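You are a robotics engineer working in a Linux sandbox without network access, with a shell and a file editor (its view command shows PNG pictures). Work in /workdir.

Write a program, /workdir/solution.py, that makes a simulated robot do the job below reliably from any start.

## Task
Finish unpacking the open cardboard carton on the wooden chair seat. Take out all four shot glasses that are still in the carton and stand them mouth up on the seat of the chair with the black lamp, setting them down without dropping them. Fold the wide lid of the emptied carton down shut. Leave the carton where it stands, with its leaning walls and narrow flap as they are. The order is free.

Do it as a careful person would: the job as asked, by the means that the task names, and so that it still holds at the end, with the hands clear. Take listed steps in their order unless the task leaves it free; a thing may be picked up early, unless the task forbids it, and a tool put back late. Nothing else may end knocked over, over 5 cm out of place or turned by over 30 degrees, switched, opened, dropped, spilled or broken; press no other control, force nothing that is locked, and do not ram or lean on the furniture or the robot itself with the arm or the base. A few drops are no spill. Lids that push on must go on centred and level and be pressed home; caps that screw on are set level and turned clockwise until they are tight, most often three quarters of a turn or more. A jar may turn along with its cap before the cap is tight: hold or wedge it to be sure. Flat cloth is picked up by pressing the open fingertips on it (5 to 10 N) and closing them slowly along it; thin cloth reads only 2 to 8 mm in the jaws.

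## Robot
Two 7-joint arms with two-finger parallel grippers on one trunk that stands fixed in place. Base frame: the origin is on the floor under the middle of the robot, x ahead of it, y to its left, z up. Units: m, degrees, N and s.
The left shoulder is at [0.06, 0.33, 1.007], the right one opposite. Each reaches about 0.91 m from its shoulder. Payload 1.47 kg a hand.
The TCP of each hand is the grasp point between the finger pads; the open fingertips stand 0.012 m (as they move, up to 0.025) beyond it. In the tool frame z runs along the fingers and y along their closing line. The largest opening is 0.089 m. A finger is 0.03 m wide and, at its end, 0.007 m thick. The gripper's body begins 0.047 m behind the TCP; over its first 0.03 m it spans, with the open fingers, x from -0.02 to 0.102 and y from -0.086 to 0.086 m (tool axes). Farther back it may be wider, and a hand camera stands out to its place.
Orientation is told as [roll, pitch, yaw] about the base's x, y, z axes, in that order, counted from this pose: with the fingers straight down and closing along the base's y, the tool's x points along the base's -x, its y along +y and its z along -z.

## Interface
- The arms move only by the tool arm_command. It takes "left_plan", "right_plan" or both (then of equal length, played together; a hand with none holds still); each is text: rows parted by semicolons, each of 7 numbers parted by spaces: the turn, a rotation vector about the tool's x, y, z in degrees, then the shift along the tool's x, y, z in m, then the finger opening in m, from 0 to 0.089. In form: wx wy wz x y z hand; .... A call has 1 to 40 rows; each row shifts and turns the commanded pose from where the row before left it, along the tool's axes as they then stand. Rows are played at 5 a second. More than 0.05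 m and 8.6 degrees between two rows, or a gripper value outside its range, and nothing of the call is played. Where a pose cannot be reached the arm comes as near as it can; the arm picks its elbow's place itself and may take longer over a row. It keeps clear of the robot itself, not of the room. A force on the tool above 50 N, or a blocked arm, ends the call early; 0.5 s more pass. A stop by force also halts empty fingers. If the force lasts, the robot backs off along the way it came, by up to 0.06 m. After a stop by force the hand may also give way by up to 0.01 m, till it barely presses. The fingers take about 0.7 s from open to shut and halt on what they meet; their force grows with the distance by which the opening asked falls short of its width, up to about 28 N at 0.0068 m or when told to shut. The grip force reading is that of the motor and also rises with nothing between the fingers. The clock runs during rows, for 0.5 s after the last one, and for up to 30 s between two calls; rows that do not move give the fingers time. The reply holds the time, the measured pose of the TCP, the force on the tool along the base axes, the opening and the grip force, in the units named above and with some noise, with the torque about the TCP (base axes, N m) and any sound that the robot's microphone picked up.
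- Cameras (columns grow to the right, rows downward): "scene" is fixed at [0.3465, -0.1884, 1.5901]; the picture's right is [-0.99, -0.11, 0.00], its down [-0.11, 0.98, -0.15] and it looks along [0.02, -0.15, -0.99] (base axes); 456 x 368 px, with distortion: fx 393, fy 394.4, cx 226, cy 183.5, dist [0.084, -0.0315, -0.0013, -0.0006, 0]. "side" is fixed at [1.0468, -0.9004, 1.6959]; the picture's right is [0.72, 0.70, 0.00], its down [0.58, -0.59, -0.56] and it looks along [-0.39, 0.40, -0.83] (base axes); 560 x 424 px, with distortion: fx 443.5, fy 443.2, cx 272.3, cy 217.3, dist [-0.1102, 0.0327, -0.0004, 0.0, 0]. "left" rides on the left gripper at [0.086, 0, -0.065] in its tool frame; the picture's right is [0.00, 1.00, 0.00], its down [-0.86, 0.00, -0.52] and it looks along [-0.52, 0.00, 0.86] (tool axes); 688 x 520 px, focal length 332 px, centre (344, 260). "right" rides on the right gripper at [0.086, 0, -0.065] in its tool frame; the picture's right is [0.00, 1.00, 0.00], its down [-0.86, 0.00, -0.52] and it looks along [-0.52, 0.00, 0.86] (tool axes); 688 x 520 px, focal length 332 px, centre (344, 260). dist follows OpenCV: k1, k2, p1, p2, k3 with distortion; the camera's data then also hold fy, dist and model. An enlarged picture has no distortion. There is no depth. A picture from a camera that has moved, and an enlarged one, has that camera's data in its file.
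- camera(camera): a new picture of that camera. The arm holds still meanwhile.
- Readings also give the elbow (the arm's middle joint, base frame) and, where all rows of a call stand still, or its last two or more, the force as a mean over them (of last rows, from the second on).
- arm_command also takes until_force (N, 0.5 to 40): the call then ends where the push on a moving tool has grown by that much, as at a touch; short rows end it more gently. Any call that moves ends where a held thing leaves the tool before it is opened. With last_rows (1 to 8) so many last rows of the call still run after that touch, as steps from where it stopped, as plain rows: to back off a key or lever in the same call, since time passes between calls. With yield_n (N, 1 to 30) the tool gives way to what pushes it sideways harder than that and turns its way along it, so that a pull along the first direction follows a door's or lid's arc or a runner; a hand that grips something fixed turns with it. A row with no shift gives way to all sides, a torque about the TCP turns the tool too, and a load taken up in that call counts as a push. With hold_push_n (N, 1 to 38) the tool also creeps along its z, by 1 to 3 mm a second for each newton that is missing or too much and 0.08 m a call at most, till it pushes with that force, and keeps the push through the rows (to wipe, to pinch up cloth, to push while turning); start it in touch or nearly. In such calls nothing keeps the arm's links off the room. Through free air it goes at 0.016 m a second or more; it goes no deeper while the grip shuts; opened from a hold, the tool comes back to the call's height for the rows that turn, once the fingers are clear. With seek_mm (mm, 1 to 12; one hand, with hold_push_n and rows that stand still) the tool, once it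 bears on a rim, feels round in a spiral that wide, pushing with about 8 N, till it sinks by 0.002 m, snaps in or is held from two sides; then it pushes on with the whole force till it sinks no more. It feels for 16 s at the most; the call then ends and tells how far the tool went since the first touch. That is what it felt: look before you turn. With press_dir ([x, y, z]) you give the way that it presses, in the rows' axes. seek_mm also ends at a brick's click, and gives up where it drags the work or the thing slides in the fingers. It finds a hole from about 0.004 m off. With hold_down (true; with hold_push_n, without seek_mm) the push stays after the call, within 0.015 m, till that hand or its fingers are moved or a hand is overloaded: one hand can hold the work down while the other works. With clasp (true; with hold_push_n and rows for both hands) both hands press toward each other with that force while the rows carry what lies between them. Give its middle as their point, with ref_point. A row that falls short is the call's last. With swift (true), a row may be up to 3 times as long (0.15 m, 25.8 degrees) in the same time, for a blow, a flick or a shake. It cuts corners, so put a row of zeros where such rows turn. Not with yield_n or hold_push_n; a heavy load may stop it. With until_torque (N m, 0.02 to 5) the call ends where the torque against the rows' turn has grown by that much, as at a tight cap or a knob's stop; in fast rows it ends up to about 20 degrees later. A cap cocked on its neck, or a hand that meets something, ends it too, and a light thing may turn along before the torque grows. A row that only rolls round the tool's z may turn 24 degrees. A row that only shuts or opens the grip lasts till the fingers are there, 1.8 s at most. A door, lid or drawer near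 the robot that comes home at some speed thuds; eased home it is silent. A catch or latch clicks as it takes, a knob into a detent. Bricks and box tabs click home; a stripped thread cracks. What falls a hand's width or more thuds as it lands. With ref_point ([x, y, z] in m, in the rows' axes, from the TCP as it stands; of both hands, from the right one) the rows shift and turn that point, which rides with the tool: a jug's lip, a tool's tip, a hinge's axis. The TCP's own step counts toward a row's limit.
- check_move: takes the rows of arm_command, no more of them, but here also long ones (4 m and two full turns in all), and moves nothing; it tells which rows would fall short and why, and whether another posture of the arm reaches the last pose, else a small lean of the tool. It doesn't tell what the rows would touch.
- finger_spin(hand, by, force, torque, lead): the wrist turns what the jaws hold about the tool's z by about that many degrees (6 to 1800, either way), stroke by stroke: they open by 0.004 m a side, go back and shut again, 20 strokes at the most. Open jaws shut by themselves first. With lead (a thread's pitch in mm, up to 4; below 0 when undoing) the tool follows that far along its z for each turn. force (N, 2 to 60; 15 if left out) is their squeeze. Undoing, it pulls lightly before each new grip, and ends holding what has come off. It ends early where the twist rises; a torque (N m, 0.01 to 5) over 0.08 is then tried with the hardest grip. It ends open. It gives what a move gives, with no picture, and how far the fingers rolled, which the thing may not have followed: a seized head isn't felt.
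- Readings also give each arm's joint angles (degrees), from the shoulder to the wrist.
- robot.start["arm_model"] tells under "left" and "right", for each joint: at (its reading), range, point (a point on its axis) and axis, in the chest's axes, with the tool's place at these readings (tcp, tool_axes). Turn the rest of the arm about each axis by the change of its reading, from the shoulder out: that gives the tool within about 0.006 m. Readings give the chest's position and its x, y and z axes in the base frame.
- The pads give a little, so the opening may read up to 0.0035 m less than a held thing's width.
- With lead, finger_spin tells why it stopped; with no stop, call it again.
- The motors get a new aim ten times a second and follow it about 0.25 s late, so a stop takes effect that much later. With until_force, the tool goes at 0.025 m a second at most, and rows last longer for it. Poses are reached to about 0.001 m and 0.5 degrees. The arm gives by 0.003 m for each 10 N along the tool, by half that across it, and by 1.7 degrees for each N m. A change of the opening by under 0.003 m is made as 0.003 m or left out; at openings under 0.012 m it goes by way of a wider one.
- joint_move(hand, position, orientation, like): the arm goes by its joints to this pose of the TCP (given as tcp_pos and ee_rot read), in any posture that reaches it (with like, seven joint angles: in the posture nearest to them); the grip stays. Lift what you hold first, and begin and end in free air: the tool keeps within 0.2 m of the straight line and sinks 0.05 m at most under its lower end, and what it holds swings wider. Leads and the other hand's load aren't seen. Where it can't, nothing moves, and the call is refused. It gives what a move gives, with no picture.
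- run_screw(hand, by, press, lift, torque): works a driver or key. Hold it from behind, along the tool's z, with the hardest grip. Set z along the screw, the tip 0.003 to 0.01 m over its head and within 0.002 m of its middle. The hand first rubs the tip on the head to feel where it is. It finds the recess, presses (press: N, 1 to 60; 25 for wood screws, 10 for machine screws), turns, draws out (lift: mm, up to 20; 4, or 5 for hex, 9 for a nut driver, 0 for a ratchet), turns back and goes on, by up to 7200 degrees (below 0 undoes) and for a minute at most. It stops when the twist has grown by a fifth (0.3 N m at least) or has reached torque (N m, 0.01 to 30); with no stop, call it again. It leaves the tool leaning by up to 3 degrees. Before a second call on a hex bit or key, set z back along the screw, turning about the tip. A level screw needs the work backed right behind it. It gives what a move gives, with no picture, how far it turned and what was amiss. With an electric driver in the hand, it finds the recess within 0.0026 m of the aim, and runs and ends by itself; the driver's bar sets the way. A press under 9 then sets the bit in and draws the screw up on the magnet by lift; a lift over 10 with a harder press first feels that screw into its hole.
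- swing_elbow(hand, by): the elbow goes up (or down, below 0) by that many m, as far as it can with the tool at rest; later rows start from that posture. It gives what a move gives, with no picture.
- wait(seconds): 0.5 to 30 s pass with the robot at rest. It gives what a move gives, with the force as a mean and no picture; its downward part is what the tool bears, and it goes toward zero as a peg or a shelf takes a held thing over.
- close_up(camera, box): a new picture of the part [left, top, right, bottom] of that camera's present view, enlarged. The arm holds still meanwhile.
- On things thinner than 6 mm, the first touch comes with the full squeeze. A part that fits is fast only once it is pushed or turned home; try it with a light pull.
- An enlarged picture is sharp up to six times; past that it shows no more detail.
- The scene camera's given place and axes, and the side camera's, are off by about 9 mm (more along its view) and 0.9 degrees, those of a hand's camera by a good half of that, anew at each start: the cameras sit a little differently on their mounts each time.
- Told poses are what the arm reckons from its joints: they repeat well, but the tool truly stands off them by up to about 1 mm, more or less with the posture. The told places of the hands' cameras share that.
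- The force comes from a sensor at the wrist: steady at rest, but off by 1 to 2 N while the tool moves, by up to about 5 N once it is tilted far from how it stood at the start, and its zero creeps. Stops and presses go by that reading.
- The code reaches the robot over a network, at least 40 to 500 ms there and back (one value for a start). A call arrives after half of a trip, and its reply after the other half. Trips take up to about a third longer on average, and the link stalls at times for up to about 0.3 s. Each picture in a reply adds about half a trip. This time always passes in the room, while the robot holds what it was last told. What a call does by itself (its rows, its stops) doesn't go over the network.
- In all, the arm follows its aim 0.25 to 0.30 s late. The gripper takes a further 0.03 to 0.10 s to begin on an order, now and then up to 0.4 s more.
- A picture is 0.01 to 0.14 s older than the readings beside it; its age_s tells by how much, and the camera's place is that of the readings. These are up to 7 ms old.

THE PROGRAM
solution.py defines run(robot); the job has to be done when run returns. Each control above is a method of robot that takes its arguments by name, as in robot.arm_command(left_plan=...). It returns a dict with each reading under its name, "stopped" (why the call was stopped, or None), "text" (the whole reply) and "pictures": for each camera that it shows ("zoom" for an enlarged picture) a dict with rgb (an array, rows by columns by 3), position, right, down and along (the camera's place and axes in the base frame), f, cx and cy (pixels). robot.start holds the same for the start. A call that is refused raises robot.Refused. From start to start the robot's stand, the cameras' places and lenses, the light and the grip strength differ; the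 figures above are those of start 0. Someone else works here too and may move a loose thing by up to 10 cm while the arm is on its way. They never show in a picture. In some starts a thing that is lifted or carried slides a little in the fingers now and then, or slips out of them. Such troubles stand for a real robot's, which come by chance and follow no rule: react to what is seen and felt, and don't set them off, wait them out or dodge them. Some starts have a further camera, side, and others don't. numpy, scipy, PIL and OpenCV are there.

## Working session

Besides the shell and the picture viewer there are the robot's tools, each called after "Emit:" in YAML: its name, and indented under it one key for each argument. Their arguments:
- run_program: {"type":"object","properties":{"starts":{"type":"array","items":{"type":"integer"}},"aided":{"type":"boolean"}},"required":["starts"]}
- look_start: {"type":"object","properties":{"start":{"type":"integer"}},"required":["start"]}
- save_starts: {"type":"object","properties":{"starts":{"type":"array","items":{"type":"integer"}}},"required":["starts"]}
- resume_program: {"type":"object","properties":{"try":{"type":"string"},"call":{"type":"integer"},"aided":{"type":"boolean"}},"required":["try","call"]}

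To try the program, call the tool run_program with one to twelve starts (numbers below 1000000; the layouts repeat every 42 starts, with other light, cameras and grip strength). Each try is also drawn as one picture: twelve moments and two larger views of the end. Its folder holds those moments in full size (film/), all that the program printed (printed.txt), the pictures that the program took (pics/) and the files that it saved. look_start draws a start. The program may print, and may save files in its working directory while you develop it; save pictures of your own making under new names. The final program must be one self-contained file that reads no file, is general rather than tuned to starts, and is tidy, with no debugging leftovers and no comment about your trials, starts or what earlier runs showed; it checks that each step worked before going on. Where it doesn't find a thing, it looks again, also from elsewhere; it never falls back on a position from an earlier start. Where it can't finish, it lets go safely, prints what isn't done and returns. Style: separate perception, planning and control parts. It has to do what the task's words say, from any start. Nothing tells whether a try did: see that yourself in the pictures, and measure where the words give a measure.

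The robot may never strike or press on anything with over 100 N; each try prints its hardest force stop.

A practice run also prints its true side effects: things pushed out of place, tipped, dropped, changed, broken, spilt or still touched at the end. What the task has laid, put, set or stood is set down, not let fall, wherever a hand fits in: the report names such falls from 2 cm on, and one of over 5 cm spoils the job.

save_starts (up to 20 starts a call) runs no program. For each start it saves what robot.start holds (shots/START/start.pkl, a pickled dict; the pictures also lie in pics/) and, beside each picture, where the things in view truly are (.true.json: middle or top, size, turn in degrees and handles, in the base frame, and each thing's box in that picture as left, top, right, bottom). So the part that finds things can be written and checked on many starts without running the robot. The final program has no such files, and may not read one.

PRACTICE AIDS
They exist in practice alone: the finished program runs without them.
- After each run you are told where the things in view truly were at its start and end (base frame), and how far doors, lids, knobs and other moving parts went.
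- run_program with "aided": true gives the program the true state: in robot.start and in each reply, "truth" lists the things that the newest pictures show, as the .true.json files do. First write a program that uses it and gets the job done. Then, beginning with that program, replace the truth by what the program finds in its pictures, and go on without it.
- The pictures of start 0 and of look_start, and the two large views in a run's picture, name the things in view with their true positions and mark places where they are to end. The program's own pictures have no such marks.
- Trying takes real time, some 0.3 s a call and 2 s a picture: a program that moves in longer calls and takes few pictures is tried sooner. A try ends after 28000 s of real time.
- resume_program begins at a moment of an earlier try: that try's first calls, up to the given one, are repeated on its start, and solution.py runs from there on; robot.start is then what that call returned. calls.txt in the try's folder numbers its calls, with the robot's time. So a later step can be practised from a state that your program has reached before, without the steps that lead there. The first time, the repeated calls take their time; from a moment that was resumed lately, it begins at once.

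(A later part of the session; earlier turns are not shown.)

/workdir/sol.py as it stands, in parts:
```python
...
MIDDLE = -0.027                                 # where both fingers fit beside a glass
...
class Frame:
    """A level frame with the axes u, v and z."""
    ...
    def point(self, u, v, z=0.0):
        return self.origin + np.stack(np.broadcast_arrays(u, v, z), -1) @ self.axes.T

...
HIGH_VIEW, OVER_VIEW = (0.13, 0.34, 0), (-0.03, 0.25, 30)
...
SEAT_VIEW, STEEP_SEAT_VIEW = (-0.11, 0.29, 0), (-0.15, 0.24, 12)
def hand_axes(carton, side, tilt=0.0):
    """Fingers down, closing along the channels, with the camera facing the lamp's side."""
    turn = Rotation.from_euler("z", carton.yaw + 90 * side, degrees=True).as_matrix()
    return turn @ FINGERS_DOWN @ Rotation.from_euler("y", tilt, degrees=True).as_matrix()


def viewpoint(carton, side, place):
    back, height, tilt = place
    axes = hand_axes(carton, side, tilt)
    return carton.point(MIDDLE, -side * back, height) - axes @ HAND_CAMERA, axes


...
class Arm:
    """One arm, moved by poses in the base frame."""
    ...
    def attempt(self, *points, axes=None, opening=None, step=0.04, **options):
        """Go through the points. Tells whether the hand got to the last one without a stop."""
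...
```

```bash
cd /workdir && for s in 15 13 14; do echo == $s; grep " J " runs/016_start$s/log.txt | sed -e 's/F \[.*J /J /' | cut -c1-190; done
```

```text
== 15
  #1 arm_c l 7.9 [0.2809, 0.4002, 0.951] [0.0, 0.0, 0.0] J [24.5, -61.2, -33.0, 157.4, -29.0, 80.6, -167.8] E [-0.1419, 0.4539, 1.1871] []
  #2 joint r 13.0 [0.3561, -0.2283, 0.791] [-0.1, -0.1, -94.0] J [27.9, -8.5, -9.5, 160.6, -3.2, 28.0, -64.7] E [0.071, -0.334, 1.304] []
  #3 arm_c r 13.8 [0.355, -0.228, 0.791] [-0.1, -0.1, -94.1] J [27.9, -8.7, -9.5, 160.7, -3.2, 28.0, -64.5] E [0.0698, -0.334, 1.3041] []
  #5 arm_c r 21.2 [0.3621, -0.2186, 0.8035] [0.3, 0.3, -90.8] J [28.8, -9.8, -9.2, 158.9, -2.8, 30.4, -67.0] E [0.065, -0.3371, 1.3051] []
  #7 arm_c r 22.9 [0.3625, -0.2254, 0.6788] [0.2, 29.9, -90.7] J [15.3, 22.6, -6.0, 149.6, 87.6, 31.7, -164.7] E [0.217, -0.2931, 1.2569] []
  #9 arm_c r 24.4 [0.3605, -0.3359, 0.6786] [0.2, 30.0, -90.9] J [4.4, 23.9, -16.7, 148.4, 71.0, 38.6, -168.5] E [0.2251, -0.333, 1.254] []
  #11 arm_c r 25.9 [0.3592, -0.3955, 0.6789] [-0.2, 30.0, -91.2] J [-1.3, 26.5, -21.9, 144.4, 62.4, 43.1, -169.6] E [0.2339, -0.354, 1.248] []
  #13 arm_c r 27.4 [0.3589, -0.4593, 0.7531] [0.0, 0.3, -90.8] J [21.7, 3.2, -43.7, 158.4, 7.2, 19.6, -118.0] E [0.1239, -0.3441, 1.2969] []
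  #15 arm_c r 32.0 [0.3578, -0.4597, 0.7412] [-0.2, -0.1, -90.9] J [25.9, 7.5, -45.4, 158.1, 17.4, 17.5, -125.0] E [0.1438, -0.3311, 1.293] []
  #17 arm_c r 34.1 [0.361, -0.3344, 0.6656] [0.2, 30.0, -90.9] J [3.6, 26.9, -15.4, 147.0, 73.9, 38.3, -171.1] E [0.2381, -0.3331, 1.2449] []
  #19 arm_c r 36.9 [0.363, -0.3496, 0.5959] [0.2, 0.1, -91.2] J [28.4, 44.2, -16.1, 139.4, 103.3, 11.5, -175.6] E [0.2782, -0.228, 1.182] []
  #21 arm_c r 38.2 [0.3717, -0.3501, 0.5528] [0.1, 0.0, -91.2] J [37.6, 56.4, -23.7, 133.0, 109.4, 20.8, -175.4] E [0.2869, -0.181, 1.1289] []
  #22 arm_c r 40.3 [0.371, -0.3488, 0.5177] [0.2, 0.1, -91.2] J [41.9, 65.3, -26.1, 128.5, 114.9, 26.1, -175.7] E [0.2881, -0.1559, 1.086] []
  #23 arm_c r 41.3 [0.3708, -0.349, 0.5178] [0.2, 0.0, -91.2] J [41.9, 65.3, -26.0, 128.5, 114.9, 26.0, -175.7] E [0.2881, -0.1559, 1.086] []
  #24 arm_c r 43.5 [0.3399, -0.3483, 0.5181] [0.2, 0.0, -91.2] J [52.1, 68.8, -30.9, 133.8, 121.7, 34.1, -175.6] E [0.2591, -0.1179, 1.071] []
  #25 arm_c r 44.5 [0.3437, -0.3483, 0.5182] [0.2, 0.0, -91.2] J [55.2, 70.6, -33.1, 133.8, 121.1, 36.9, -172.7] E [0.25, -0.107, 1.0628] []
  #26 arm_c r 45.8 [0.3429, -0.3489, 0.5533] [-0.1, 0.1, -91.2] J [60.1, 66.2, -38.2, 139.3, 116.4, 39.3, -169.0] E [0.2299, -0.0989, 1.0879] []
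  #27 arm_c r 47.3 [0.3609, -0.3486, 0.5953] [0.0, 0.2, -90.7] J [61.6, 58.7, -43.4, 142.3, 106.5, 38.0, -164.4] E [0.22, -0.109, 1.1269] []
  #29 arm_c r 49.1 [0.3594, -0.3483, 0.5461] [-0.2, -0.2, -91.2] J [58.3, 67.4, -37.8, 135.9, 114.1, 38.2, -167.0] E [0.2379, -0.103, 1.081] []
  #30 arm_c r 51.1 [0.359, -0.3481, 0.5122] [-0.2, 0.0, -91.1] J [56.4, 73.4, -34.9, 131.1, 118.5, 38.7, -168.8] E [0.2472, -0.1031, 1.0491] []
  #31 arm_c r 52.6 [0.3592, -0.3483, 0.5125] [-0.1, 0.0, -91.1] J [56.4, 73.4, -34.9, 131.1, 118.6, 38.7, -168.8] E [0.247, -0.1032, 1.0501] []
  #32 arm_c r 54.4 [0.3591, -0.3479, 0.5905] [-0.1, -0.1, -91.1] J [61.7, 59.6, -42.7, 141.9, 107.6, 37.8, -164.2] E [0.2209, -0.1071, 1.1221] []
  #33 arm_c r 59.0 [0.3713, -0.6258, 0.5269] [-0.3, -0.5, -91.5] J [37.8, 118.0, -66.8, 116.9, 125.0, 83.9, -175.2] E [0.2861, -0.2161, 0.8509] []
  #34 arm_c r 61.7 [0.371, -0.626, 0.5102] [-0.3, -0.5, -91.6] J [36.7, 117.8, -65.0, 114.8, 125.5, 81.3, -175.4] E [0.2881, -0.219, 0.851] ['stopped in row 11 (right hand): the force on the
  #35 arm_c r 62.7 [0.3709, -0.626, 0.5102] [-0.3, -0.5, -91.6] J [36.7, 117.8, -65.0, 114.8, 125.5, 81.3, -175.4] E [0.2881, -0.219, 0.851] []
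  #36 arm_c r 64.8 [0.3732, -0.625, 0.6373] [-0.7, -0.6, -92.1] J [39.8, 117.6, -80.4, 127.2, 117.0, 98.8, -175.5] E [0.289, -0.2061, 0.8629] ['right hand out of reach, approached as far as 
== 13
  #1 arm_c l 7.5 [0.2804, 0.4004, 0.9507] [0.0, 0.0, 0.0] J [14.1, -56.6, -25.8, 158.3, -21.9, 76.5, -175.4] E [-0.1459, 0.4048, 1.208] []
  #2 joint r 9.5 [0.4362, 0.0206, 0.7907] [0.1, -0.1, -45.7] J [41.8, 23.1, 1.3, 118.1, -0.9, 38.7, -90.6] E [0.1809, -0.22, 1.2562] []
  #3 arm_c r 10.3 [0.4373, 0.0193, 0.7912] [0.0, -0.1, -46.5] J [41.7, 23.0, 1.1, 118.1, -0.9, 38.9, -90.1] E [0.1809, -0.221, 1.256] []
  #5 arm_c r 17.7 [0.4152, 0.0261, 0.7917] [0.1, -0.2, -46.4] J [43.4, 21.3, 1.8, 120.8, -1.3, 37.8, -87.5] E [0.172, -0.2222, 1.2611] []
  #7 arm_c r 19.5 [0.4193, 0.0219, 0.6676] [0.0, 30.0, -46.6] J [14.5, 45.6, 21.6, 113.2, 26.4, 33.0, -125.9] E [0.291, -0.25, 1.1769] []
  #9 arm_c r 21.0 [0.493, -0.0578, 0.6661] [0.1, 30.1, -46.5] J [7.6, 48.2, 16.5, 105.0, 22.8, 42.9, -132.2] E [0.3082, -0.2819, 1.165] []
  #11 arm_c r 22.3 [0.5351, -0.1013, 0.6659] [0.1, 30.1, -46.5] J [4.1, 51.3, 14.4, 97.6, 20.0, 48.9, -134.3] E [0.3188, -0.2992, 1.1509] []
  #13 arm_c r 24.0 [0.5795, -0.1473, 0.741] [-0.3, 0.2, -46.5] J [20.3, 34.8, -1.1, 108.7, 1.1, 36.8, -115.0] E [0.2581, -0.2579, 1.2182] []
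  #15 arm_c r 28.7 [0.5801, -0.1475, 0.7415] [-0.3, 0.2, -46.4] J [20.3, 34.8, -1.1, 108.6, 1.1, 37.0, -115.0] E [0.2581, -0.2579, 1.2182] []
  #17 arm_c r 31.1 [0.4946, -0.0572, 0.6674] [-0.2, 30.1, -46.7] J [7.4, 48.3, 16.8, 104.5, 22.0, 43.2, -131.3] E [0.308, -0.282, 1.164] []
  #19 arm_c r 34.1 [0.5027, -0.0616, 0.5965] [0.1, 0.0, -46.2] J [35.2, 52.1, -3.3, 110.2, 8.5, 17.8, -108.7] E [0.2771, -0.1798, 1.1451] []
  #21 arm_c r 35.6 [0.5113, -0.0561, 0.5532] [-0.1, 0.0, -46.2] J [35.5, 60.5, -3.4, 102.9, 9.9, 16.9, -109.5] E [0.2911, -0.1698, 1.106] []
  #22 arm_c r 37.7 [0.5108, -0.0565, 0.5176] [-0.1, 0.0, -46.2] J [34.8, 66.5, -2.7, 98.7, 9.3, 15.1, -109.1] E [0.2989, -0.1672, 1.076] []
  #23 arm_c r 38.8 [0.5108, -0.0566, 0.5191] [-0.1, 0.0, -46.2] J [34.8, 66.3, -2.7, 98.8, 9.3, 15.1, -109.1] E [0.2988, -0.1671, 1.0769] []
  #24 arm_c r 41.1 [0.4886, -0.0774, 0.519] [-0.1, 0.0, -46.2] J [33.5, 63.8, -1.8, 106.1, 9.1, 10.3, -110.1] E [0.299, -0.1739, 1.089] []
  #25 arm_c r 42.2 [0.4914, -0.0756, 0.5185] [-0.1, 0.0, -46.2] J [33.6, 64.1, -1.9, 105.3, 9.0, 10.8, -109.9] E [0.3001, -0.1728, 1.0881] []
  #26 arm_c r 43.5 [0.4913, -0.0755, 0.5531] [-0.1, 0.0, -46.2] J [33.8, 58.0, -2.2, 109.6, 8.4, 12.6, -109.4] E [0.291, -0.1781, 1.1181] []
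  #27 arm_c r 44.6 [0.5028, -0.0639, 0.5963] [0.0, 0.0, -45.7] J [35.7, 52.1, -3.8, 110.3, 9.7, 17.9, -110.2] E [0.2759, -0.1791, 1.146] []
  #29 arm_c r 46.1 [0.5026, -0.0648, 0.5477] [0.1, 0.0, -45.7] J [34.5, 60.2, -2.6, 105.5, 9.1, 14.4, -110.0] E [0.293, -0.1729, 1.1071] []
  #30 arm_c r 48.1 [0.501, -0.0655, 0.5128] [0.0, 0.0, -45.7] J [33.9, 66.2, -2.0, 101.3, 8.5, 12.5, -109.6] E [0.3011, -0.1701, 1.077] []
  #31 arm_c r 49.8 [0.5011, -0.0654, 0.513] [0.0, 0.0, -46.1] J [34.0, 66.2, -2.1, 101.3, 8.7, 12.6, -109.2] E [0.3011, -0.1701, 1.077] []
  #32 arm_c r 51.7 [0.5015, -0.065, 0.59] [0.0, 0.0, -46.1] J [35.3, 53.0, -3.5, 110.0, 9.3, 17.2, -109.6] E [0.279, -0.1791, 1.1409] []
  #33 arm_c r 56.2 [0.7035, -0.2499, 0.5273] [0.0, 0.1, -46.1] J [8.5, 82.8, -2.2, 58.3, 3.6, 39.0, -128.5] E [0.354, -0.288, 0.992] []
  #34 arm_c r 58.9 [0.7041, -0.2504, 0.5107] [0.0, 0.0, -46.1] J [8.3, 86.4, -2.1, 54.3, 3.3, 39.3, -128.3] E [0.3528, -0.2892, 0.973] ['stopped in row 11 (right hand): the force on the tool
  #35 arm_c r 60.2 [0.7041, -0.2504, 0.5107] [0.0, 0.0, -46.1] J [8.3, 86.4, -2.1, 54.3, 3.3, 39.3, -128.3] E [0.3528, -0.2892, 0.973] []
  #36 arm_c r 62.8 [0.7037, -0.2506, 0.6859] [0.0, 0.0, -46.1] J [7.9, 57.5, -1.1, 77.5, 1.3, 45.0, -127.6] E [0.3328, -0.2931, 1.12] []
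== 14
  #1 arm_c l 5.7 [0.2796, 0.4001, 0.95] [-0.1, 0.0, 0.1] J [27.5, -63.3, -35.1, 157.4, -31.1, 82.2, -165.3] E [-0.141, 0.469, 1.1768] []
  #2 joint r 7.8 [0.3683, 0.076, 0.7908] [0.0, -0.1, -46.1] J [51.2, 22.4, 1.6, 119.2, -1.2, 38.4, -80.3] E [0.159, -0.2042, 1.2579] []
  #3 arm_c r 8.7 [0.3693, 0.0755, 0.7918] [0.1, -0.1, -46.1] J [51.2, 22.3, 1.6, 119.2, -1.2, 38.5, -80.4] E [0.1589, -0.2051, 1.2579] []
  #5 arm_c r 16.2 [0.386, 0.0545, 0.7906] [0.1, -0.1, -45.6] J [48.6, 21.6, 1.2, 120.6, -0.9, 37.8, -84.0] E [0.1629, -0.212, 1.2599] []
  #7 arm_c r 18.1 [0.3888, 0.0513, 0.667] [0.0, 30.2, -45.6] J [18.2, 45.4, 22.8, 114.6, 28.1, 30.4, -124.4] E [0.2841, -0.2349, 1.1779] []
  #9 arm_c r 19.6 [0.4653, -0.0272, 0.6668] [0.0, 30.4, -45.3] J [10.9, 47.0, 17.5, 107.9, 24.6, 40.3, -131.2] E [0.301, -0.2679, 1.17] []
  #11 arm_c r 21.0 [0.5088, -0.0697, 0.6669] [0.0, 30.3, -45.3] J [7.1, 49.5, 15.3, 101.4, 21.6, 46.2, -133.4] E [0.3119, -0.2852, 1.1589] []
  #13 arm_c r 22.7 [0.5525, -0.1169, 0.7412] [0.0, 0.0, -45.7] J [24.9, 32.6, -1.5, 112.7, 1.4, 34.6, -111.9] E [0.2441, -0.2459, 1.2251] []
  #15 arm_c r 27.6 [0.5536, -0.1155, 0.7412] [0.0, 0.0, -45.6] J [24.9, 32.8, -1.5, 112.4, 1.4, 34.7, -111.8] E [0.245, -0.2458, 1.225] []
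  #17 arm_c r 30.5 [0.4663, -0.0285, 0.6656] [0.2, 30.0, -45.1] J [10.7, 47.0, 17.7, 108.1, 24.0, 39.7, -131.1] E [0.3008, -0.2679, 1.1702] []
  #19 arm_c r 33.6 [0.4667, -0.025, 0.5955] [0.1, 0.1, -45.7] J [41.6, 51.5, -3.7, 112.2, 10.7, 16.6, -105.3] E [0.2579, -0.1591, 1.1482] []
  #21 arm_c r 35.9 [0.4752, -0.02, 0.5529] [-0.3, 0.0, -45.8] J [40.9, 59.7, -3.2, 105.1, 10.0, 15.8, -104.5] E [0.2732, -0.1491, 1.11] []
  #22 arm_c r 38.0 [0.4758, -0.0193, 0.5175] [-0.4, 0.0, -45.8] J [41.3, 65.9, -3.3, 100.4, 12.2, 14.4, -106.1] E [0.2789, -0.142, 1.079] []
  #23 arm_c r 39.0 [0.4759, -0.0191, 0.5177] [-0.3, 0.0, -45.8] J [41.3, 65.9, -3.3, 100.4, 12.2, 14.4, -106.1] E [0.2789, -0.142, 1.079] []
  #24 arm_c r 41.3 [0.453, -0.0415, 0.5178] [-0.3, 0.0, -45.8] J [40.1, 63.3, -2.2, 107.9, 12.2, 9.3, -107.1] E [0.28, -0.148, 1.0921] []
  #25 arm_c r 42.4 [0.4557, -0.0392, 0.5178] [-0.3, 0.0, -45.8] J [40.2, 63.6, -2.3, 107.1, 12.1, 9.9, -106.9] E [0.28, -0.1472, 1.0897] []
  #26 arm_c r 43.8 [0.4553, -0.0395, 0.5529] [-0.2, 0.0, -45.9] J [40.5, 57.3, -2.7, 111.7, 11.4, 11.4, -106.3] E [0.271, -0.1529, 1.121] []
  #27 arm_c r 45.4 [0.4678, -0.0273, 0.596] [0.0, 0.0, -45.9] J [41.4, 51.3, -3.8, 112.3, 10.3, 16.7, -104.9] E [0.258, -0.16, 1.1489] []
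  #29 arm_c r 47.1 [0.4688, -0.0265, 0.5466] [0.0, 0.0, -45.9] J [41.4, 59.9, -3.5, 106.8, 12.6, 13.7, -106.7] E [0.2719, -0.1471, 1.1082] []
  #30 arm_c r 49.2 [0.4691, -0.0259, 0.5117] [0.0, 0.0, -45.9] J [40.7, 66.1, -2.7, 102.2, 12.0, 12.0, -106.2] E [0.281, -0.1431, 1.078] []
  #31 arm_c r 50.8 [0.4691, -0.0261, 0.5117] [0.0, 0.0, -45.9] J [40.7, 66.1, -2.7, 102.2, 12.0, 12.0, -106.3] E [0.281, -0.1431, 1.078] []
  #32 arm_c r 52.6 [0.4685, -0.0259, 0.5903] [-0.1, 0.0, -45.9] J [41.4, 52.5, -3.7, 111.4, 10.4, 16.6, -104.9] E [0.2599, -0.1579, 1.1441] []
  #33 arm_c r 57.1 [0.6721, -0.2203, 0.5278] [0.0, 0.0, -45.9] J [12.9, 76.9, -3.5, 70.8, 6.4, 32.5, -127.4] E [0.3511, -0.2671, 1.0219] []
  #34 arm_c r 60.2 [0.6726, -0.2199, 0.5097] [0.0, 0.0, -45.9] J [12.6, 80.4, -3.3, 67.3, 6.0, 32.5, -127.1] E [0.351, -0.268, 1.0039] ['stopped in row 12 (right hand): the force on the tool
  #35 arm_c r 61.2 [0.6722, -0.22, 0.5096] [0.0, 0.0, -45.9] J [12.6, 80.4, -3.3, 67.4, 6.0, 32.4, -127.1] E [0.351, -0.268, 1.0039] []
  #36 arm_c r 63.9 [0.6711, -0.2206, 0.6859] [0.0, 0.0, -45.9] J [13.7, 52.6, -4.3, 87.2, 5.2, 40.4, -127.0] E [0.3179, -0.2711, 1.1439] []
```

```bash
cd /workdir && cat > solution.py <<'EOF'
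EOF
sed -n '1,/^def run/p' sol.py | head -n -1 > solution.py; cat >> solution.py <<'EOF'
def run(robot):
    np.set_printoptions(suppress=True, precision=3, linewidth=200)
    arm = Arm(robot, "right")
    rd = arm.read
    def read(r):
        rd(r); print(r["t"], r["right_tcp_pos"], r["right_ee_rot"], r["right_joint angles"], r["right_elbow"], [k for k in r if "reach" in k])
    arm.read = read
    carton = Frame([0.39, -0.273, 0.516], -1)
    axes = hand_axes(carton, -1)
    for v, sv, like in ((-0.077, -0.36, [-40, 25, 30, 150, -45, 20, -55]), (0.078, -0.3, [-15, 25, 30, 150, -45, 20, -25]), (-0.077, -0.42, [-4, 25, 0, 150, 0, 10, -92])):
        print("jump", like)
        arm.read(robot.joint_move(hand="right", position=carton.point(MIDDLE, v, 0.2).tolist(), orientation=[0, 0, -91], like=like))
        arm.aim, arm.aim_axes = arm.position, arm.axes
        arm.attempt(carton.point(MIDDLE, v, 0.08), axes=axes)
        arm.attempt(carton.point(MIDDLE - 0.02, v, 0.05), axes=axes)
        arm.attempt(carton.point(MIDDLE - 0.02, v, 0.03), axes=axes, step=0.004)
        arm.attempt(carton.point(MIDDLE + 0.02, v, 0.03), axes=axes, step=0.004)
        arm.attempt(carton.point(MIDDLE, v, 0.074), axes=axes, step=0.015)
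        arm.attempt(carton.point(MIDDLE, -0.16, 0.074), carton.point(MIDDLE, -0.16, 0.02), carton.point(MIDDLE, sv, 0.02), step=0.02)
        arm.attempt(carton.point(MIDDLE, sv, 0.17), step=0.02)
        arm.attempt(*viewpoint(carton, -1, SEAT_VIEW)[:1], axes=axes)
        p, a = viewpoint(carton, -1, OVER_VIEW)
        arm.attempt(p, axes=a)
EOF
```

```text
(no output)
```

Emit:
resume_program:
  try: "016_start15"
  call: 18

```text
start 15: the program ran to its end; ended at 98 s after 30 calls; force stops 0; side effects: none; picture: runs/017_start15/film.png
truly, at the start (base frame, m): shot glass middle [0.339, -0.195, 0.484], turned 93.0 degrees; right chair seat top [0.51, -0.585, 0.45], turned -90.0 degrees; shot glass middle [0.389, -0.35, 0.484], turned -132.0 degrees; shot glass middle [0.391, -0.247, 0.484], turned 102.0 degrees; shot glass middle [0.336, -0.298, 0.484], turned 94.0 degrees; chair carton lid middle [0.484, -0.275, 0.581], turned to 72.0 degrees (shut 0.0, open 100.0); lamp head middle [0.579, -0.719, 0.862], turned to -0.1 degrees (shut -20.0, open 70.0); chair carton slotted tuck middle [0.224, -0.27, 0.537], turned to 0.0 degrees (shut 0.0, open 80.0); lamp button middle [0.651, -0.719, 0.869], slid to -0.0 (shut 0.0, open 0.002); chair carton middle [0.39, -0.273, 0.483], turned -91.0 degrees; chair carton back wall middle [0.48, -0.275, 0.485], turned to 14.0 degrees (shut 0.0, open 90.0); chair carton top flap middle [0.24, -0.27, 0.514], turned to 100.0 degrees (shut 0.0, open 100.0); chair carton front wall middle [0.285, -0.271, 0.475], turned to 45.0 degrees (shut 0.0, open 90.0); right wooden chair middle [0.58, -0.576, 0.467], turned -90.0 degrees; work lamp middle [0.647, -0.672, 0.662], turned -90.0 degrees; left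 wooden chair middle [0.578, -0.124, 0.467], turned -90.0 degrees
truly, at the end (base frame, m): shot glass middle [0.339, -0.195, 0.484], turned 93.0 degrees; right chair seat top [0.51, -0.585, 0.45], turned -90.0 degrees; shot glass middle [0.389, -0.35, 0.484], turned -132.0 degrees; shot glass middle [0.391, -0.247, 0.484], turned 102.0 degrees; shot glass middle [0.336, -0.298, 0.484], turned 94.0 degrees; chair carton lid middle [0.484, -0.275, 0.581], turned to 72.0 degrees (shut 0.0, open 100.0); chair carton slotted tuck middle [0.224, -0.27, 0.537], turned to 0.0 degrees (shut 0.0, open 80.0); chair carton middle [0.39, -0.273, 0.483], turned -91.0 degrees; chair carton top flap middle [0.24, -0.27, 0.514], turned to 100.0 degrees (shut 0.0, open 100.0); chair carton front wall middle [0.285, -0.271, 0.475], turned to 45.0 degrees (shut 0.0, open 90.0); chair carton back wall middle [0.48, -0.275, 0.485], turned to 14.0 degrees (shut 0.0, open 90.0); left wooden chair middle [0.578, -0.124, 0.467], turned -90.0 degrees; right wooden chair middle [0.58, -0.576, 0.467], turned -90.0 degrees
truly, parts that move: chair carton lid turns from 0 (shut) to 100 (open) degrees: 72 at the start, 72 to 72 on the way, 72 at the end; lamp head turns from -20 (shut) to 70 (open) degrees: -0.1 at the start, -0.1 to -0.1 on the way, -0.1 at the end; chair carton slotted tuck turns from 0 (shut) to 80 (open) degrees: 0 at the start, 0 to 0 on the way, 0 at the end; lamp button slides from 0 (shut) to 2 (open) mm: -0 at the start, -0 to -0 on the way, -0 at the end; chair carton back wall turns from 0 (shut) to 90 (open) degrees: 14 at the start, 14 to 14 on the way, 14 at the end; chair carton top flap turns from 0 (shut) to 100 (open) degrees: 100 at the start, 100 to 100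 on the way, 100 at the end; chair carton front wall turns from 0 (shut) to 90 (open) degrees: 45 at the start, 45 to 45 on the way, 45 at the end; shelf carton front wall turns from 0 (shut) to 90 (open) degrees: -0 at the start, -0 to -0 on the way, -0 at the end
 [0.3636, -0.1943, 0.7163] [-0.2, 0.0, -90.9] [-22.2, 16.7, 38.0, 154.1, -39.2, 16.2, -36.5] [0.1869, -0.3469, 1.2762] []
59.1 [0.3658, -0.1947, 0.5954] [0.3, 0.0, -91.0] [14.0, 43.3, -3.0, 136.7, -83.4, -2.0, 6.2] [0.2928, -0.2749, 1.1842] []
60.0 [0.3458, -0.1941, 0.5662] [0.4, 0.1, -91.0] [8.7, 49.8, 3.4, 130.8, -110.9, 2.7, 32.7] [0.3138, -0.288, 1.1559] []
61.8 [0.3446, -0.1949, 0.546] [0.3, 0.0, -91.0] [6.0, 54.1, 5.8, 128.0, -114.6, 5.3, 35.2] [0.326, -0.297, 1.1371] []
64.4 [0.3839, -0.1958, 0.5454] [-0.2, 0.0, -91.0] [16.6, 54.7, -6.1, 125.9, -88.3, -5.1, 12.3] [0.3199, -0.258, 1.1341] []
65.9 [0.3645, -0.1947, 0.5904] [-0.2, 0.0, -91.1] [14.2, 44.3, -3.1, 136.2, -82.8, -2.2, 5.8] [0.2961, -0.273, 1.18] []
70.9 [0.3574, -0.5722, 0.536] [-0.1, 0.1, -91.0] [-31.5, 64.1, -16.4, 104.4, -129.7, -19.4, 3.4] [0.296, -0.4919, 1.0901] []
73.1 [0.3567, -0.5714, 0.6866] [-0.1, 0.1, -91.0] [-17.9, 43.3, -31.1, 115.1, -139.3, -32.9, 13.5] [0.274, -0.428, 1.189] []
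74.4 [0.3595, -0.4677, 0.7417] [0.0, -0.1, -91.1] [5.8, 29.6, -40.1, 128.8, -144.2, -32.9, 29.5] [0.2419, -0.3449, 1.2421] []
75.8 [0.3627, -0.3438, 0.6671] [0.0, 29.7, -91.2] [-22.1, 46.5, -11.5, 127.5, -120.6, -40.2, 2.7] [0.2858, -0.4329, 1.1719] []
jump [-4, 25, 0, 150, 0, 10, -92]
78.8 [0.3612, -0.3495, 0.7159] [0.0, 0.3, -91.2] [-20.2, 9.0, 13.4, 162.2, -11.2, 9.3, -84.8] [0.154, -0.3521, 1.2882] []
80.0 [0.3621, -0.3504, 0.5957] [0.1, -0.2, -90.6] [0.2, 41.5, -8.1, 151.7, -21.9, -14.0, -74.0] [0.293, -0.337, 1.192] []
80.8 [0.3426, -0.3497, 0.5666] [0.3, -0.3, -90.7] [3.0, 49.4, -10.0, 151.2, -20.1, -21.7, -74.0] [0.316, -0.3261, 1.1579] []
82.6 [0.3415, -0.3496, 0.5452] [-0.1, -0.2, -91.0] [3.1, 54.4, -9.6, 148.2, -19.4, -23.3, -73.7] [0.328, -0.3244, 1.1349] []
85.4 [0.381, -0.3504, 0.5456] [-0.1, -0.2, -90.9] [0.2, 53.0, -7.4, 142.3, -21.0, -16.0, -73.0] [0.3251, -0.336, 1.142] []
86.8 [0.3606, -0.3502, 0.5902] [-0.1, -0.3, -91.0] [0.6, 42.9, -8.6, 151.2, -22.3, -14.8, -73.1] [0.297, -0.335, 1.1859] []
91.7 [0.3549, -0.6928, 0.5356] [0.0, -0.1, -91.0] [-63.8, 59.9, 7.5, 112.4, -40.2, 10.2, -109.2] [0.19, -0.5778, 1.1091] []
94.0 [0.3547, -0.6926, 0.6861] [0.0, -0.2, -91.0] [-75.6, 35.1, 21.8, 126.1, -32.0, 23.9, -116.8] [0.131, -0.527, 1.219] []
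96.0 [0.3594, -0.4689, 0.7414] [-0.1, -0.1, -91.1] [-68.2, 7.5, 39.8, 157.2, -16.5, 17.8, -101.8] [0.12, -0.39, 1.292] []
97.6 [0.3622, -0.3443, 0.6671] [-0.1, 29.9, -90.9] [-73.8, 39.7, 44.1, 152.8, -6.3, 13.7, -115.8] [0.1558, -0.5271, 1.2079] []
```

```bash
cd /workdir && cat runs/017_start15/printed.txt | head -24
```

```text
jump [-40, 25, 30, 150, -45, 20, -55]
37.2 [0.3618, -0.3496, 0.7162] [-0.2, -0.1, -91.2] [-50.5, 12.4, 37.8, 160.1, -37.3, 12.8, -65.5] [0.151, -0.389, 1.284] []
38.8 [0.3622, -0.3491, 0.5958] [0.3, 0.1, -90.8] [-20.0, 43.1, 2.2, 137.1, -107.8, 1.4, 0.2] [0.2849, -0.41, 1.1851] []
39.6 [0.3422, -0.3486, 0.5656] [0.3, 0.1, -90.7] [-29.1, 49.8, 10.0, 135.1, -122.3, 8.7, 10.7] [0.2889, -0.4469, 1.157] []
41.2 [0.3416, -0.3488, 0.5456] [0.2, 0.1, -90.8] [-30.6, 54.2, 11.3, 132.4, -124.8, 10.9, 12.1] [0.296, -0.4579, 1.1369] []
44.1 [0.3815, -0.3497, 0.5455] [0.0, 0.1, -91.1] [-22.3, 54.3, 5.2, 127.4, -110.0, 4.4, 1.9] [0.3099, -0.427, 1.1361] []
45.5 [0.3617, -0.3492, 0.5901] [0.0, 0.1, -91.1] [-21.4, 44.4, 3.5, 136.5, -108.1, 2.5, 0.2] [0.287, -0.416, 1.1802] []
49.7 [0.3563, -0.632, 0.5359] [0.0, 0.2, -91.0] [-27.6, 72.0, -30.4, 95.5, -115.5, -32.4, -7.5] [0.307, -0.4888, 1.0551] []
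51.9 [0.3569, -0.6315, 0.6865] [0.1, 0.1, -91.1] [-16.5, 53.6, -43.8, 106.5, -125.8, -43.6, -0.2] [0.297, -0.4379, 1.1499] []
53.6 [0.3592, -0.4682, 0.7405] [0.1, 0.0, -91.1] [14.2, 33.8, -51.3, 130.7, -132.8, -36.2, 18.3] [0.2539, -0.323, 1.2322] []
55.3 [0.3615, -0.3441, 0.6659] [-0.4, 29.9, -91.3] [-9.2, 49.6, -24.7, 129.0, -110.5, -48.6, -4.6] [0.3069, -0.3922, 1.1609] []
jump [-15, 25, 30, 150, -45, 20, -25]
57.7 [0.3636, -0.1943, 0.7163] [-0.2, 0.0, -90.9] [-22.2, 16.7, 38.0, 154.1, -39.2, 16.2, -36.5] [0.1869, -0.3469, 1.2762] []
59.1 [0.3658, -0.1947, 0.5954] [0.3, 0.0, -91.0] [14.0, 43.3, -3.0, 136.7, -83.4, -2.0, 6.2] [0.2928, -0.2749, 1.1842] []
60.0 [0.3458, -0.1941, 0.5662] [0.4, 0.1, -91.0] [8.7, 49.8, 3.4, 130.8, -110.9, 2.7, 32.7] [0.3138, -0.288, 1.1559] []
61.8 [0.3446, -0.1949, 0.546] [0.3, 0.0, -91.0] [6.0, 54.1, 5.8, 128.0, -114.6, 5.3, 35.2] [0.326, -0.297, 1.1371] []
64.4 [0.3839, -0.1958, 0.5454] [-0.2, 0.0, -91.0] [16.6, 54.7, -6.1, 125.9, -88.3, -5.1, 12.3] [0.3199, -0.258, 1.1341] []
65.9 [0.3645, -0.1947, 0.5904] [-0.2, 0.0, -91.1] [14.2, 44.3, -3.1, 136.2, -82.8, -2.2, 5.8] [0.2961, -0.273, 1.18] []
70.9 [0.3574, -0.5722, 0.536] [-0.1, 0.1, -91.0] [-31.5, 64.1, -16.4, 104.4, -129.7, -19.4, 3.4] [0.296, -0.4919, 1.0901] []
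73.1 [0.3567, -0.5714, 0.6866] [-0.1, 0.1, -91.0] [-17.9, 43.3, -31.1, 115.1, -139.3, -32.9, 13.5] [0.274, -0.428, 1.189] []
74.4 [0.3595, -0.4677, 0.7417] [0.0, -0.1, -91.1] [5.8, 29.6, -40.1, 128.8, -144.2, -32.9, 29.5] [0.2419, -0.3449, 1.2421] []
75.8 [0.3627, -0.3438, 0.6671] [0.0, 29.7, -91.2] [-22.1, 46.5, -11.5, 127.5, -120.6, -40.2, 2.7] [0.2858, -0.4329, 1.1719] []
jump [-4, 25, 0, 150, 0, 10, -92]
78.8 [0.3612, -0.3495, 0.7159] [0.0, 0.3, -91.2] [-20.2, 9.0, 13.4, 162.2, -11.2, 9.3, -84.8] [0.154, -0.3521, 1.2882] []
```

```bash
cd /workdir && cat runs/014_start16/printed.txt; awk '/== look_closely/{c++} {print}' runs/014_start16/log.txt | grep -n -B8 -A6 "== withdraw" | cut -c1-170 | head -120
```

```text
Trying again: the right hand did not get where it should (out of reach).
Done.
62-  #29 arm_c r 49.0 [0.505, -0.0621, 0.5464] [0.1, -0.1, -45.9] F [0.0, -0.5, -0.3] w 0.0596 0.1 []
63-  #30 arm_c r 51.0 [0.5051, -0.0625, 0.5121] [0.1, -0.1, -45.9] F [0.0, -0.1, -0.2] w 0.0596 0.0 []
64-  #31 arm_c r 52.9 [0.5051, -0.0628, 0.5121] [0.1, -0.1, -45.9] F [0.0, -0.2, -0.1] w 0.0448 27.9 []
65-  #32 arm_c r 54.7 [0.5043, -0.0626, 0.5902] [0.1, -0.1, -45.9] F [0.3, -0.1, -0.9] w 0.0448 27.6 []
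66-  #33 arm_c r 59.2 [0.7036, -0.2474, 0.5275] [0.1, -0.2, -45.9] F [0.3, -0.4, -0.9] w 0.0448 28.0 []
67-== set_down []
68-  #34 arm_c r 62.1 [0.7041, -0.2474, 0.5099] [0.1, -0.1, -45.9] F [-0.2, -0.5, 0.4] w 0.0448 27.9 ['stopped in row 12 (right hand): the force on the tool changed by as
69-  #35 arm_c r 63.1 [0.7041, -0.2474, 0.5099] [0.1, -0.1, -45.9] F [-0.1, -0.3, 0.0] w 0.0643 0.2 []
70:== withdraw []
71-  #36 arm_c r 65.6 [0.703, -0.2469, 0.685] [0.1, -0.2, -45.9] F [0.0, -0.1, 0.1] w 0.0643 0.1 []
72-== take_stock []
73-== count_standing [[-0.110, 0.290, 0]]
74-  #37 arm_c r 67.3 [0.5841, -0.1473, 0.7406] [0.1, -0.2, -45.9] F [0.1, -0.1, 0.0] w 0.0884 0.1 []
75-  #38 camera right
76-     find_lamp None
--
105-  #51 arm_c r 85.3 [0.4699, -0.0229, 0.5464] [0.0, -0.1, -45.9] F [0.0, -0.6, -0.1] w 0.06 0.1 []
106-  #52 arm_c r 87.4 [0.4699, -0.024, 0.512] [0.0, -0.1, -45.9] F [-0.2, -0.2, 0.0] w 0.06 0.1 []
107-  #53 arm_c r 89.1 [0.4703, -0.024, 0.5123] [0.0, -0.1, -45.9] F [-0.1, -0.4, 0.3] w 0.0452 28.2 []
108-  #54 arm_c r 90.8 [0.4694, -0.0241, 0.59] [0.0, -0.1, -45.9] F [-0.6, -0.4, -0.7] w 0.0452 27.7 []
109-  #55 arm_c r 95.1 [0.6611, -0.2064, 0.5269] [0.0, -0.1, -45.9] F [0.1, -0.2, -0.8] w 0.0452 27.7 []
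110-== set_down []
111-  #56 arm_c r 98.0 [0.6618, -0.2059, 0.5101] [0.0, -0.1, -45.9] F [-0.4, -0.5, 0.3] w 0.0452 27.4 ['stopped in row 11 (right hand): the force on the tool changed by a
112-  #57 arm_c r 98.9 [0.6609, -0.2064, 0.5105] [0.0, -0.1, -45.9] F [0.0, -0.4, -0.1] w 0.0652 0.1 []
113:== withdraw []
114-  #58 arm_c r 101.4 [0.6613, -0.2062, 0.6857] [0.0, -0.1, -45.9] F [0.1, -0.3, -0.1] w 0.0648 0.0 []
115-== take_stock []
116-== count_standing [[-0.110, 0.290, 0]]
117-  #59 arm_c r 103.4 [0.5851, -0.1491, 0.7407] [0.0, -0.1, -45.9] F [0.0, -0.7, -0.2] w 0.0888 0.1 []
118-  #60 camera right
119-     find_lamp None
--
125-      dividers [0.900, F([0.4684 0.0113 0.5157],44.0)]
126-     find_carton F([0.4684 0.0113 0.5157],44.0)
127-     find_rims [[0.4507 0.0306 0.5157], [0.3771 0.0305 0.5157]]
128-== unpack_glass [[0.4507 0.0306 0.5157]]
129-     choose_spot [ 0.6155 -0.1663  0.4497]
130-== pick [[0.4507 0.0306 0.5157]]
131-== look_closely [[0.4507 0.0306 0.5157]]
132-  #63 arm_c r 108.1 [0.4334, 0.0078, 0.5959] [-0.2, 0.1, -46.2] F [0.9, -1.3, -0.4] w 0.0888 0.0 []
133:== withdraw []
134-  #64 arm_c r 109.7 [0.4296, 0.0102, 0.6856] [0.0, 0.0, -45.8] F [0.1, -0.7, -0.1] w 0.0888 0.0 []
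135-== take_stock []
136-== count_standing [[-0.110, 0.290, 0]]
137-  #65 arm_c r 111.4 [0.585, -0.1482, 0.7404] [-0.1, 0.2, -46.1] F [0.1, 0.2, -0.1] w 0.0888 0.0 []
138-  #66 camera right
139-     find_lamp None
--
168-  #79 arm_c r 129.7 [0.4325, 0.0114, 0.547] [-0.2, -0.2, -46.1] F [0.0, -0.3, 0.0] w 0.0596 0.0 []
169-  #80 arm_c r 131.7 [0.4335, 0.0119, 0.5111] [-0.2, -0.2, -46.1] F [0.3, -0.2, -0.3] w 0.0596 0.0 []
170-  #81 arm_c r 133.1 [0.4331, 0.0115, 0.5114] [-0.2, -0.2, -46.1] F [0.0, -0.1, -0.2] w 0.0452 27.9 []
171-  #82 arm_c r 134.9 [0.4323, 0.011, 0.5893] [-0.2, -0.2, -46.1] F [-0.3, -0.6, -0.6] w 0.0452 27.7 []
172-  #83 arm_c r 139.1 [0.6159, -0.1655, 0.5269] [0.2, -0.3, -45.7] F [0.0, -0.2, -0.4] w 0.0452 27.6 []
173-== set_down []
174-  #84 arm_c r 141.8 [0.616, -0.1663, 0.5096] [0.2, -0.3, -45.7] F [0.4, -0.3, -0.1] w 0.0452 27.6 ['stopped in row 11 (right hand): the force on the tool changed by a
175-  #85 arm_c r 142.8 [0.6159, -0.1663, 0.5096] [0.2, -0.3, -45.7] F [0.3, -0.3, -0.2] w 0.0648 0.0 []
176:== withdraw []
177-  #86 arm_c r 145.3 [0.6168, -0.1662, 0.686] [0.2, -0.4, -45.7] F [0.2, -0.3, -0.2] w 0.0648 0.2 []
178-== take_stock []
179-== count_standing [[-0.110, 0.290, 0]]
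180-  #87 arm_c r 146.4 [0.5854, -0.1485, 0.741] [-0.1, 0.2, -46.2] F [0.2, 0.2, 0.2] w 0.0888 0.0 []
181-  #88 camera right
182-     find_lamp None
--
211-  #101 arm_c r 164.5 [0.3992, 0.0498, 0.5468] [-0.2, 0.0, -46.2] F [0.5, -0.6, 0.0] w 0.06 0.1 []
212-  #102 arm_c r 166.7 [0.3986, 0.0506, 0.5118] [-0.1, 0.0, -46.1] F [0.3, -0.5, -0.1] w 0.06 0.1 []
213-  #103 arm_c r 168.1 [0.3986, 0.0504, 0.5118] [-0.1, 0.0, -46.1] F [0.3, -0.4, 0.1] w 0.0452 27.9 []
214-  #104 arm_c r 169.9 [0.3975, 0.0496, 0.59] [-0.2, -0.1, -46.0] F [0.1, -0.2, -0.8] w 0.0452 28.0 []
215-  #105 arm_c r 173.9 [0.5722, -0.1235, 0.5264] [-0.1, 0.0, -46.0] F [0.4, -0.1, -0.7] w 0.0452 27.4 []
216-== set_down []
217-  #106 arm_c r 176.6 [0.5731, -0.1242, 0.5094] [-0.1, 0.0, -46.1] F [0.0, 0.0, -0.1] w 0.0452 27.8 ['stopped in row 11 (right hand): the force on the tool changed by 
218-  #107 arm_c r 177.6 [0.5731, -0.1242, 0.5094] [-0.1, 0.0, -46.1] F [0.2, 0.0, -0.4] w 0.0648 0.0 []
219:== withdraw []
220-  #108 arm_c r 180.0 [0.5723, -0.1241, 0.6857] [-0.2, 0.0, -46.1] F [0.3, -0.3, -0.5] w 0.0648 0.0 []
221-== take_stock []
222-== count_standing [[-0.110, 0.290, 0]]
223-  #109 arm_c r 181.0 [0.5854, -0.1475, 0.7407] [0.0, -0.1, -45.8] F [0.7, -0.4, 0.0] w 0.0888 0.0 []
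224-  #110 camera right
225-     find_lamp None
--
242-== fold_lid [87.000]
243-  #115 arm_c r 188.5 [0.5547, 0.0958, 0.7155] [-0.3, 0.1, -46.1] F [0.2, -0.1, 0.1] w 0.0888 0.2 []
244-  #116 camera right
245-      dividers [0.758, F([0.4689 0.0112 0.5157],44.0)]
246-     find_carton F([0.4689 0.0112 0.5157],44.0)
247-  #117 arm_c r 190.9 [0.5543, 0.0948, 0.7154] [-0.2, 0.1, -46.1] F [0.1, -0.2, -0.4] w 0.0 23.0 []
248-  #118 arm_c r 193.0 [0.5547, 0.0952, 0.6526] [-0.2, 0.1, -46.1] F [0.2, -0.5, -0.3] w 0.0 22.7 []
249-  #119 arm_c r 200.1 [0.4673, 0.0094, 0.5719] [-0.2, 0.1, -46.1] F [0.3, -0.1, -0.2] w 0.0 22.8 []
250:== withdraw []
251-  #120 arm_c r 201.1 [0.4673, 0.0094, 0.5719] [-0.2, 0.1, -46.1] F [0.2, -0.1, 0.0] w 0.026 0.1 ['heard: thud']
252-  #121 arm_c r 202.9 [0.4663, 0.0082, 0.6859] [-0.2, 0.0, -46.1] F [0.0, -0.2, -0.4] w 0.026 0.1 []
253-== lid_angle []
254-  #122 arm_c r 204.2 [0.4183, 0.0243, 0.7911] [0.0, 0.1, -45.9] F [0.0, -0.3, -0.2] w 0.0888 0.0 []
255-  #123 camera right
256-     find_lid 14.500
```

```bash
cd /workdir && for s in 11 16 19; do echo "--- $s"; awk '/== shut_lid/{f=1} f' runs/014_start$s/log.txt | cut -c1-200; done
```

```text
--- 11
== shut_lid []
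== lid_angle []
  #107 arm_c r 180.0 [0.3843, 0.0605, 0.7898] [0.2, 0.0, -46.2] F [0.4, 0.6, 0.2] w 0.0888 0.0 []
  #108 camera right
     find_lid 87.500
      dividers [0.801, F([0.4351 0.0489 0.5151],44.5)]
     find_carton F([0.4351 0.0489 0.5151],44.5)
     find_lid 86.500
== fold_lid [86.500]
  #109 arm_c r 182.5 [0.5202, 0.1329, 0.7145] [-0.1, -0.1, -45.5] F [0.2, 0.4, 0.3] w 0.0888 0.0 []
  #110 camera right
      dividers [0.549, F([0.4348 0.0478 0.5151],44.5)]
     find_carton F([0.4348 0.0478 0.5151],44.5)
  #111 arm_c r 185.7 [0.5198, 0.1333, 0.715] [0.0, -0.2, -45.5] F [0.4, 0.2, 0.3] w 0.0 22.8 []
  #112 arm_c r 187.6 [0.5193, 0.1324, 0.6521] [0.0, -0.2, -45.6] F [0.2, 0.1, 0.1] w 0.0 22.4 []
  #113 arm_c r 194.8 [0.4329, 0.0472, 0.571] [0.0, -0.1, -45.5] F [0.3, 0.2, 0.2] w 0.0 22.9 []
== withdraw []
  #114 arm_c r 195.8 [0.4328, 0.0472, 0.571] [0.0, -0.1, -45.5] F [0.3, 0.1, 0.5] w 0.026 0.1 ['heard: thud']
  #115 arm_c r 197.6 [0.4325, 0.0461, 0.6843] [0.0, -0.1, -45.6] F [0.4, -0.1, -0.2] w 0.026 0.1 []
== lid_angle []
  #116 arm_c r 198.9 [0.3853, 0.0615, 0.7911] [-0.1, 0.0, -45.5] F [0.1, 0.0, -0.1] w 0.0884 0.0 []
  #117 camera right
     find_lid 13.000
== report []
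--- 16
== shut_lid []
== lid_angle []
  #113 arm_c r 186.0 [0.4176, 0.0249, 0.7909] [-0.1, 0.0, -46.1] F [0.1, 0.1, -0.1] w 0.0888 0.0 []
  #114 camera right
     find_lid 87.000
      dividers [0.833, F([0.4688 0.0118 0.5157],44.0)]
     find_carton F([0.4688 0.0118 0.5157],44.0)
     find_lid 87.000
== fold_lid [87.000]
  #115 arm_c r 188.5 [0.5547, 0.0958, 0.7155] [-0.3, 0.1, -46.1] F [0.2, -0.1, 0.1] w 0.0888 0.2 []
  #116 camera right
      dividers [0.758, F([0.4689 0.0112 0.5157],44.0)]
     find_carton F([0.4689 0.0112 0.5157],44.0)
  #117 arm_c r 190.9 [0.5543, 0.0948, 0.7154] [-0.2, 0.1, -46.1] F [0.1, -0.2, -0.4] w 0.0 23.0 []
  #118 arm_c r 193.0 [0.5547, 0.0952, 0.6526] [-0.2, 0.1, -46.1] F [0.2, -0.5, -0.3] w 0.0 22.7 []
  #119 arm_c r 200.1 [0.4673, 0.0094, 0.5719] [-0.2, 0.1, -46.1] F [0.3, -0.1, -0.2] w 0.0 22.8 []
== withdraw []
  #120 arm_c r 201.1 [0.4673, 0.0094, 0.5719] [-0.2, 0.1, -46.1] F [0.2, -0.1, 0.0] w 0.026 0.1 ['heard: thud']
  #121 arm_c r 202.9 [0.4663, 0.0082, 0.6859] [-0.2, 0.0, -46.1] F [0.0, -0.2, -0.4] w 0.026 0.1 []
== lid_angle []
  #122 arm_c r 204.2 [0.4183, 0.0243, 0.7911] [0.0, 0.1, -45.9] F [0.0, -0.3, -0.2] w 0.0888 0.0 []
  #123 camera right
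     find_lid 14.500
== report []
--- 19
== shut_lid []
== lid_angle []
  #107 arm_c r 223.3 [0.4194, 0.0253, 0.7905] [-0.2, 0.2, -46.1] F [-0.1, 0.4, 0.4] w 0.0887 0.1 []
  #108 camera right
     find_lid 87.000
      dividers [0.815, F([0.4695 0.0128 0.5161],44.0)]
     find_carton F([0.4695 0.0128 0.5161],44.0)
     find_lid 86.500
== fold_lid [86.500]
  #109 arm_c r 226.8 [0.5557, 0.0952, 0.7154] [-0.4, 0.3, -46.1] F [0.0, 0.2, 1.2] w 0.0887 0.0 []
  #110 camera right
      dividers [0.726, F([0.4697 0.0124 0.5161],44.0)]
     find_carton F([0.4697 0.0124 0.5161],44.0)
  #111 arm_c r 230.0 [0.5549, 0.0949, 0.7154] [-0.2, 0.2, -46.1] F [0.1, 0.2, 0.6] w 0.0 17.7 []
  #112 arm_c r 232.4 [0.5551, 0.0956, 0.6539] [-0.2, 0.2, -46.1] F [0.2, 0.4, 0.6] w 0.0 18.3 []
  #113 arm_c r 239.9 [0.4674, 0.0104, 0.5723] [-0.3, 0.2, -46.1] F [-0.2, 0.4, 0.5] w 0.0 17.9 []
== withdraw []
  #114 arm_c r 241.5 [0.4673, 0.0103, 0.5722] [-0.2, 0.2, -46.1] F [-0.1, 0.4, 0.7] w 0.0261 0.1 ['heard: thud']
  #115 arm_c r 243.6 [0.4668, 0.0101, 0.6854] [-0.2, 0.2, -46.1] F [-0.1, 0.6, 0.4] w 0.0261 0.2 []
== lid_angle []
  #116 arm_c r 245.3 [0.4182, 0.0263, 0.7914] [-0.1, -0.4, -46.0] F [-0.2, 0.3, 1.0] w 0.0884 0.1 []
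  #117 camera right
     find_lid 13.500
== report []
```

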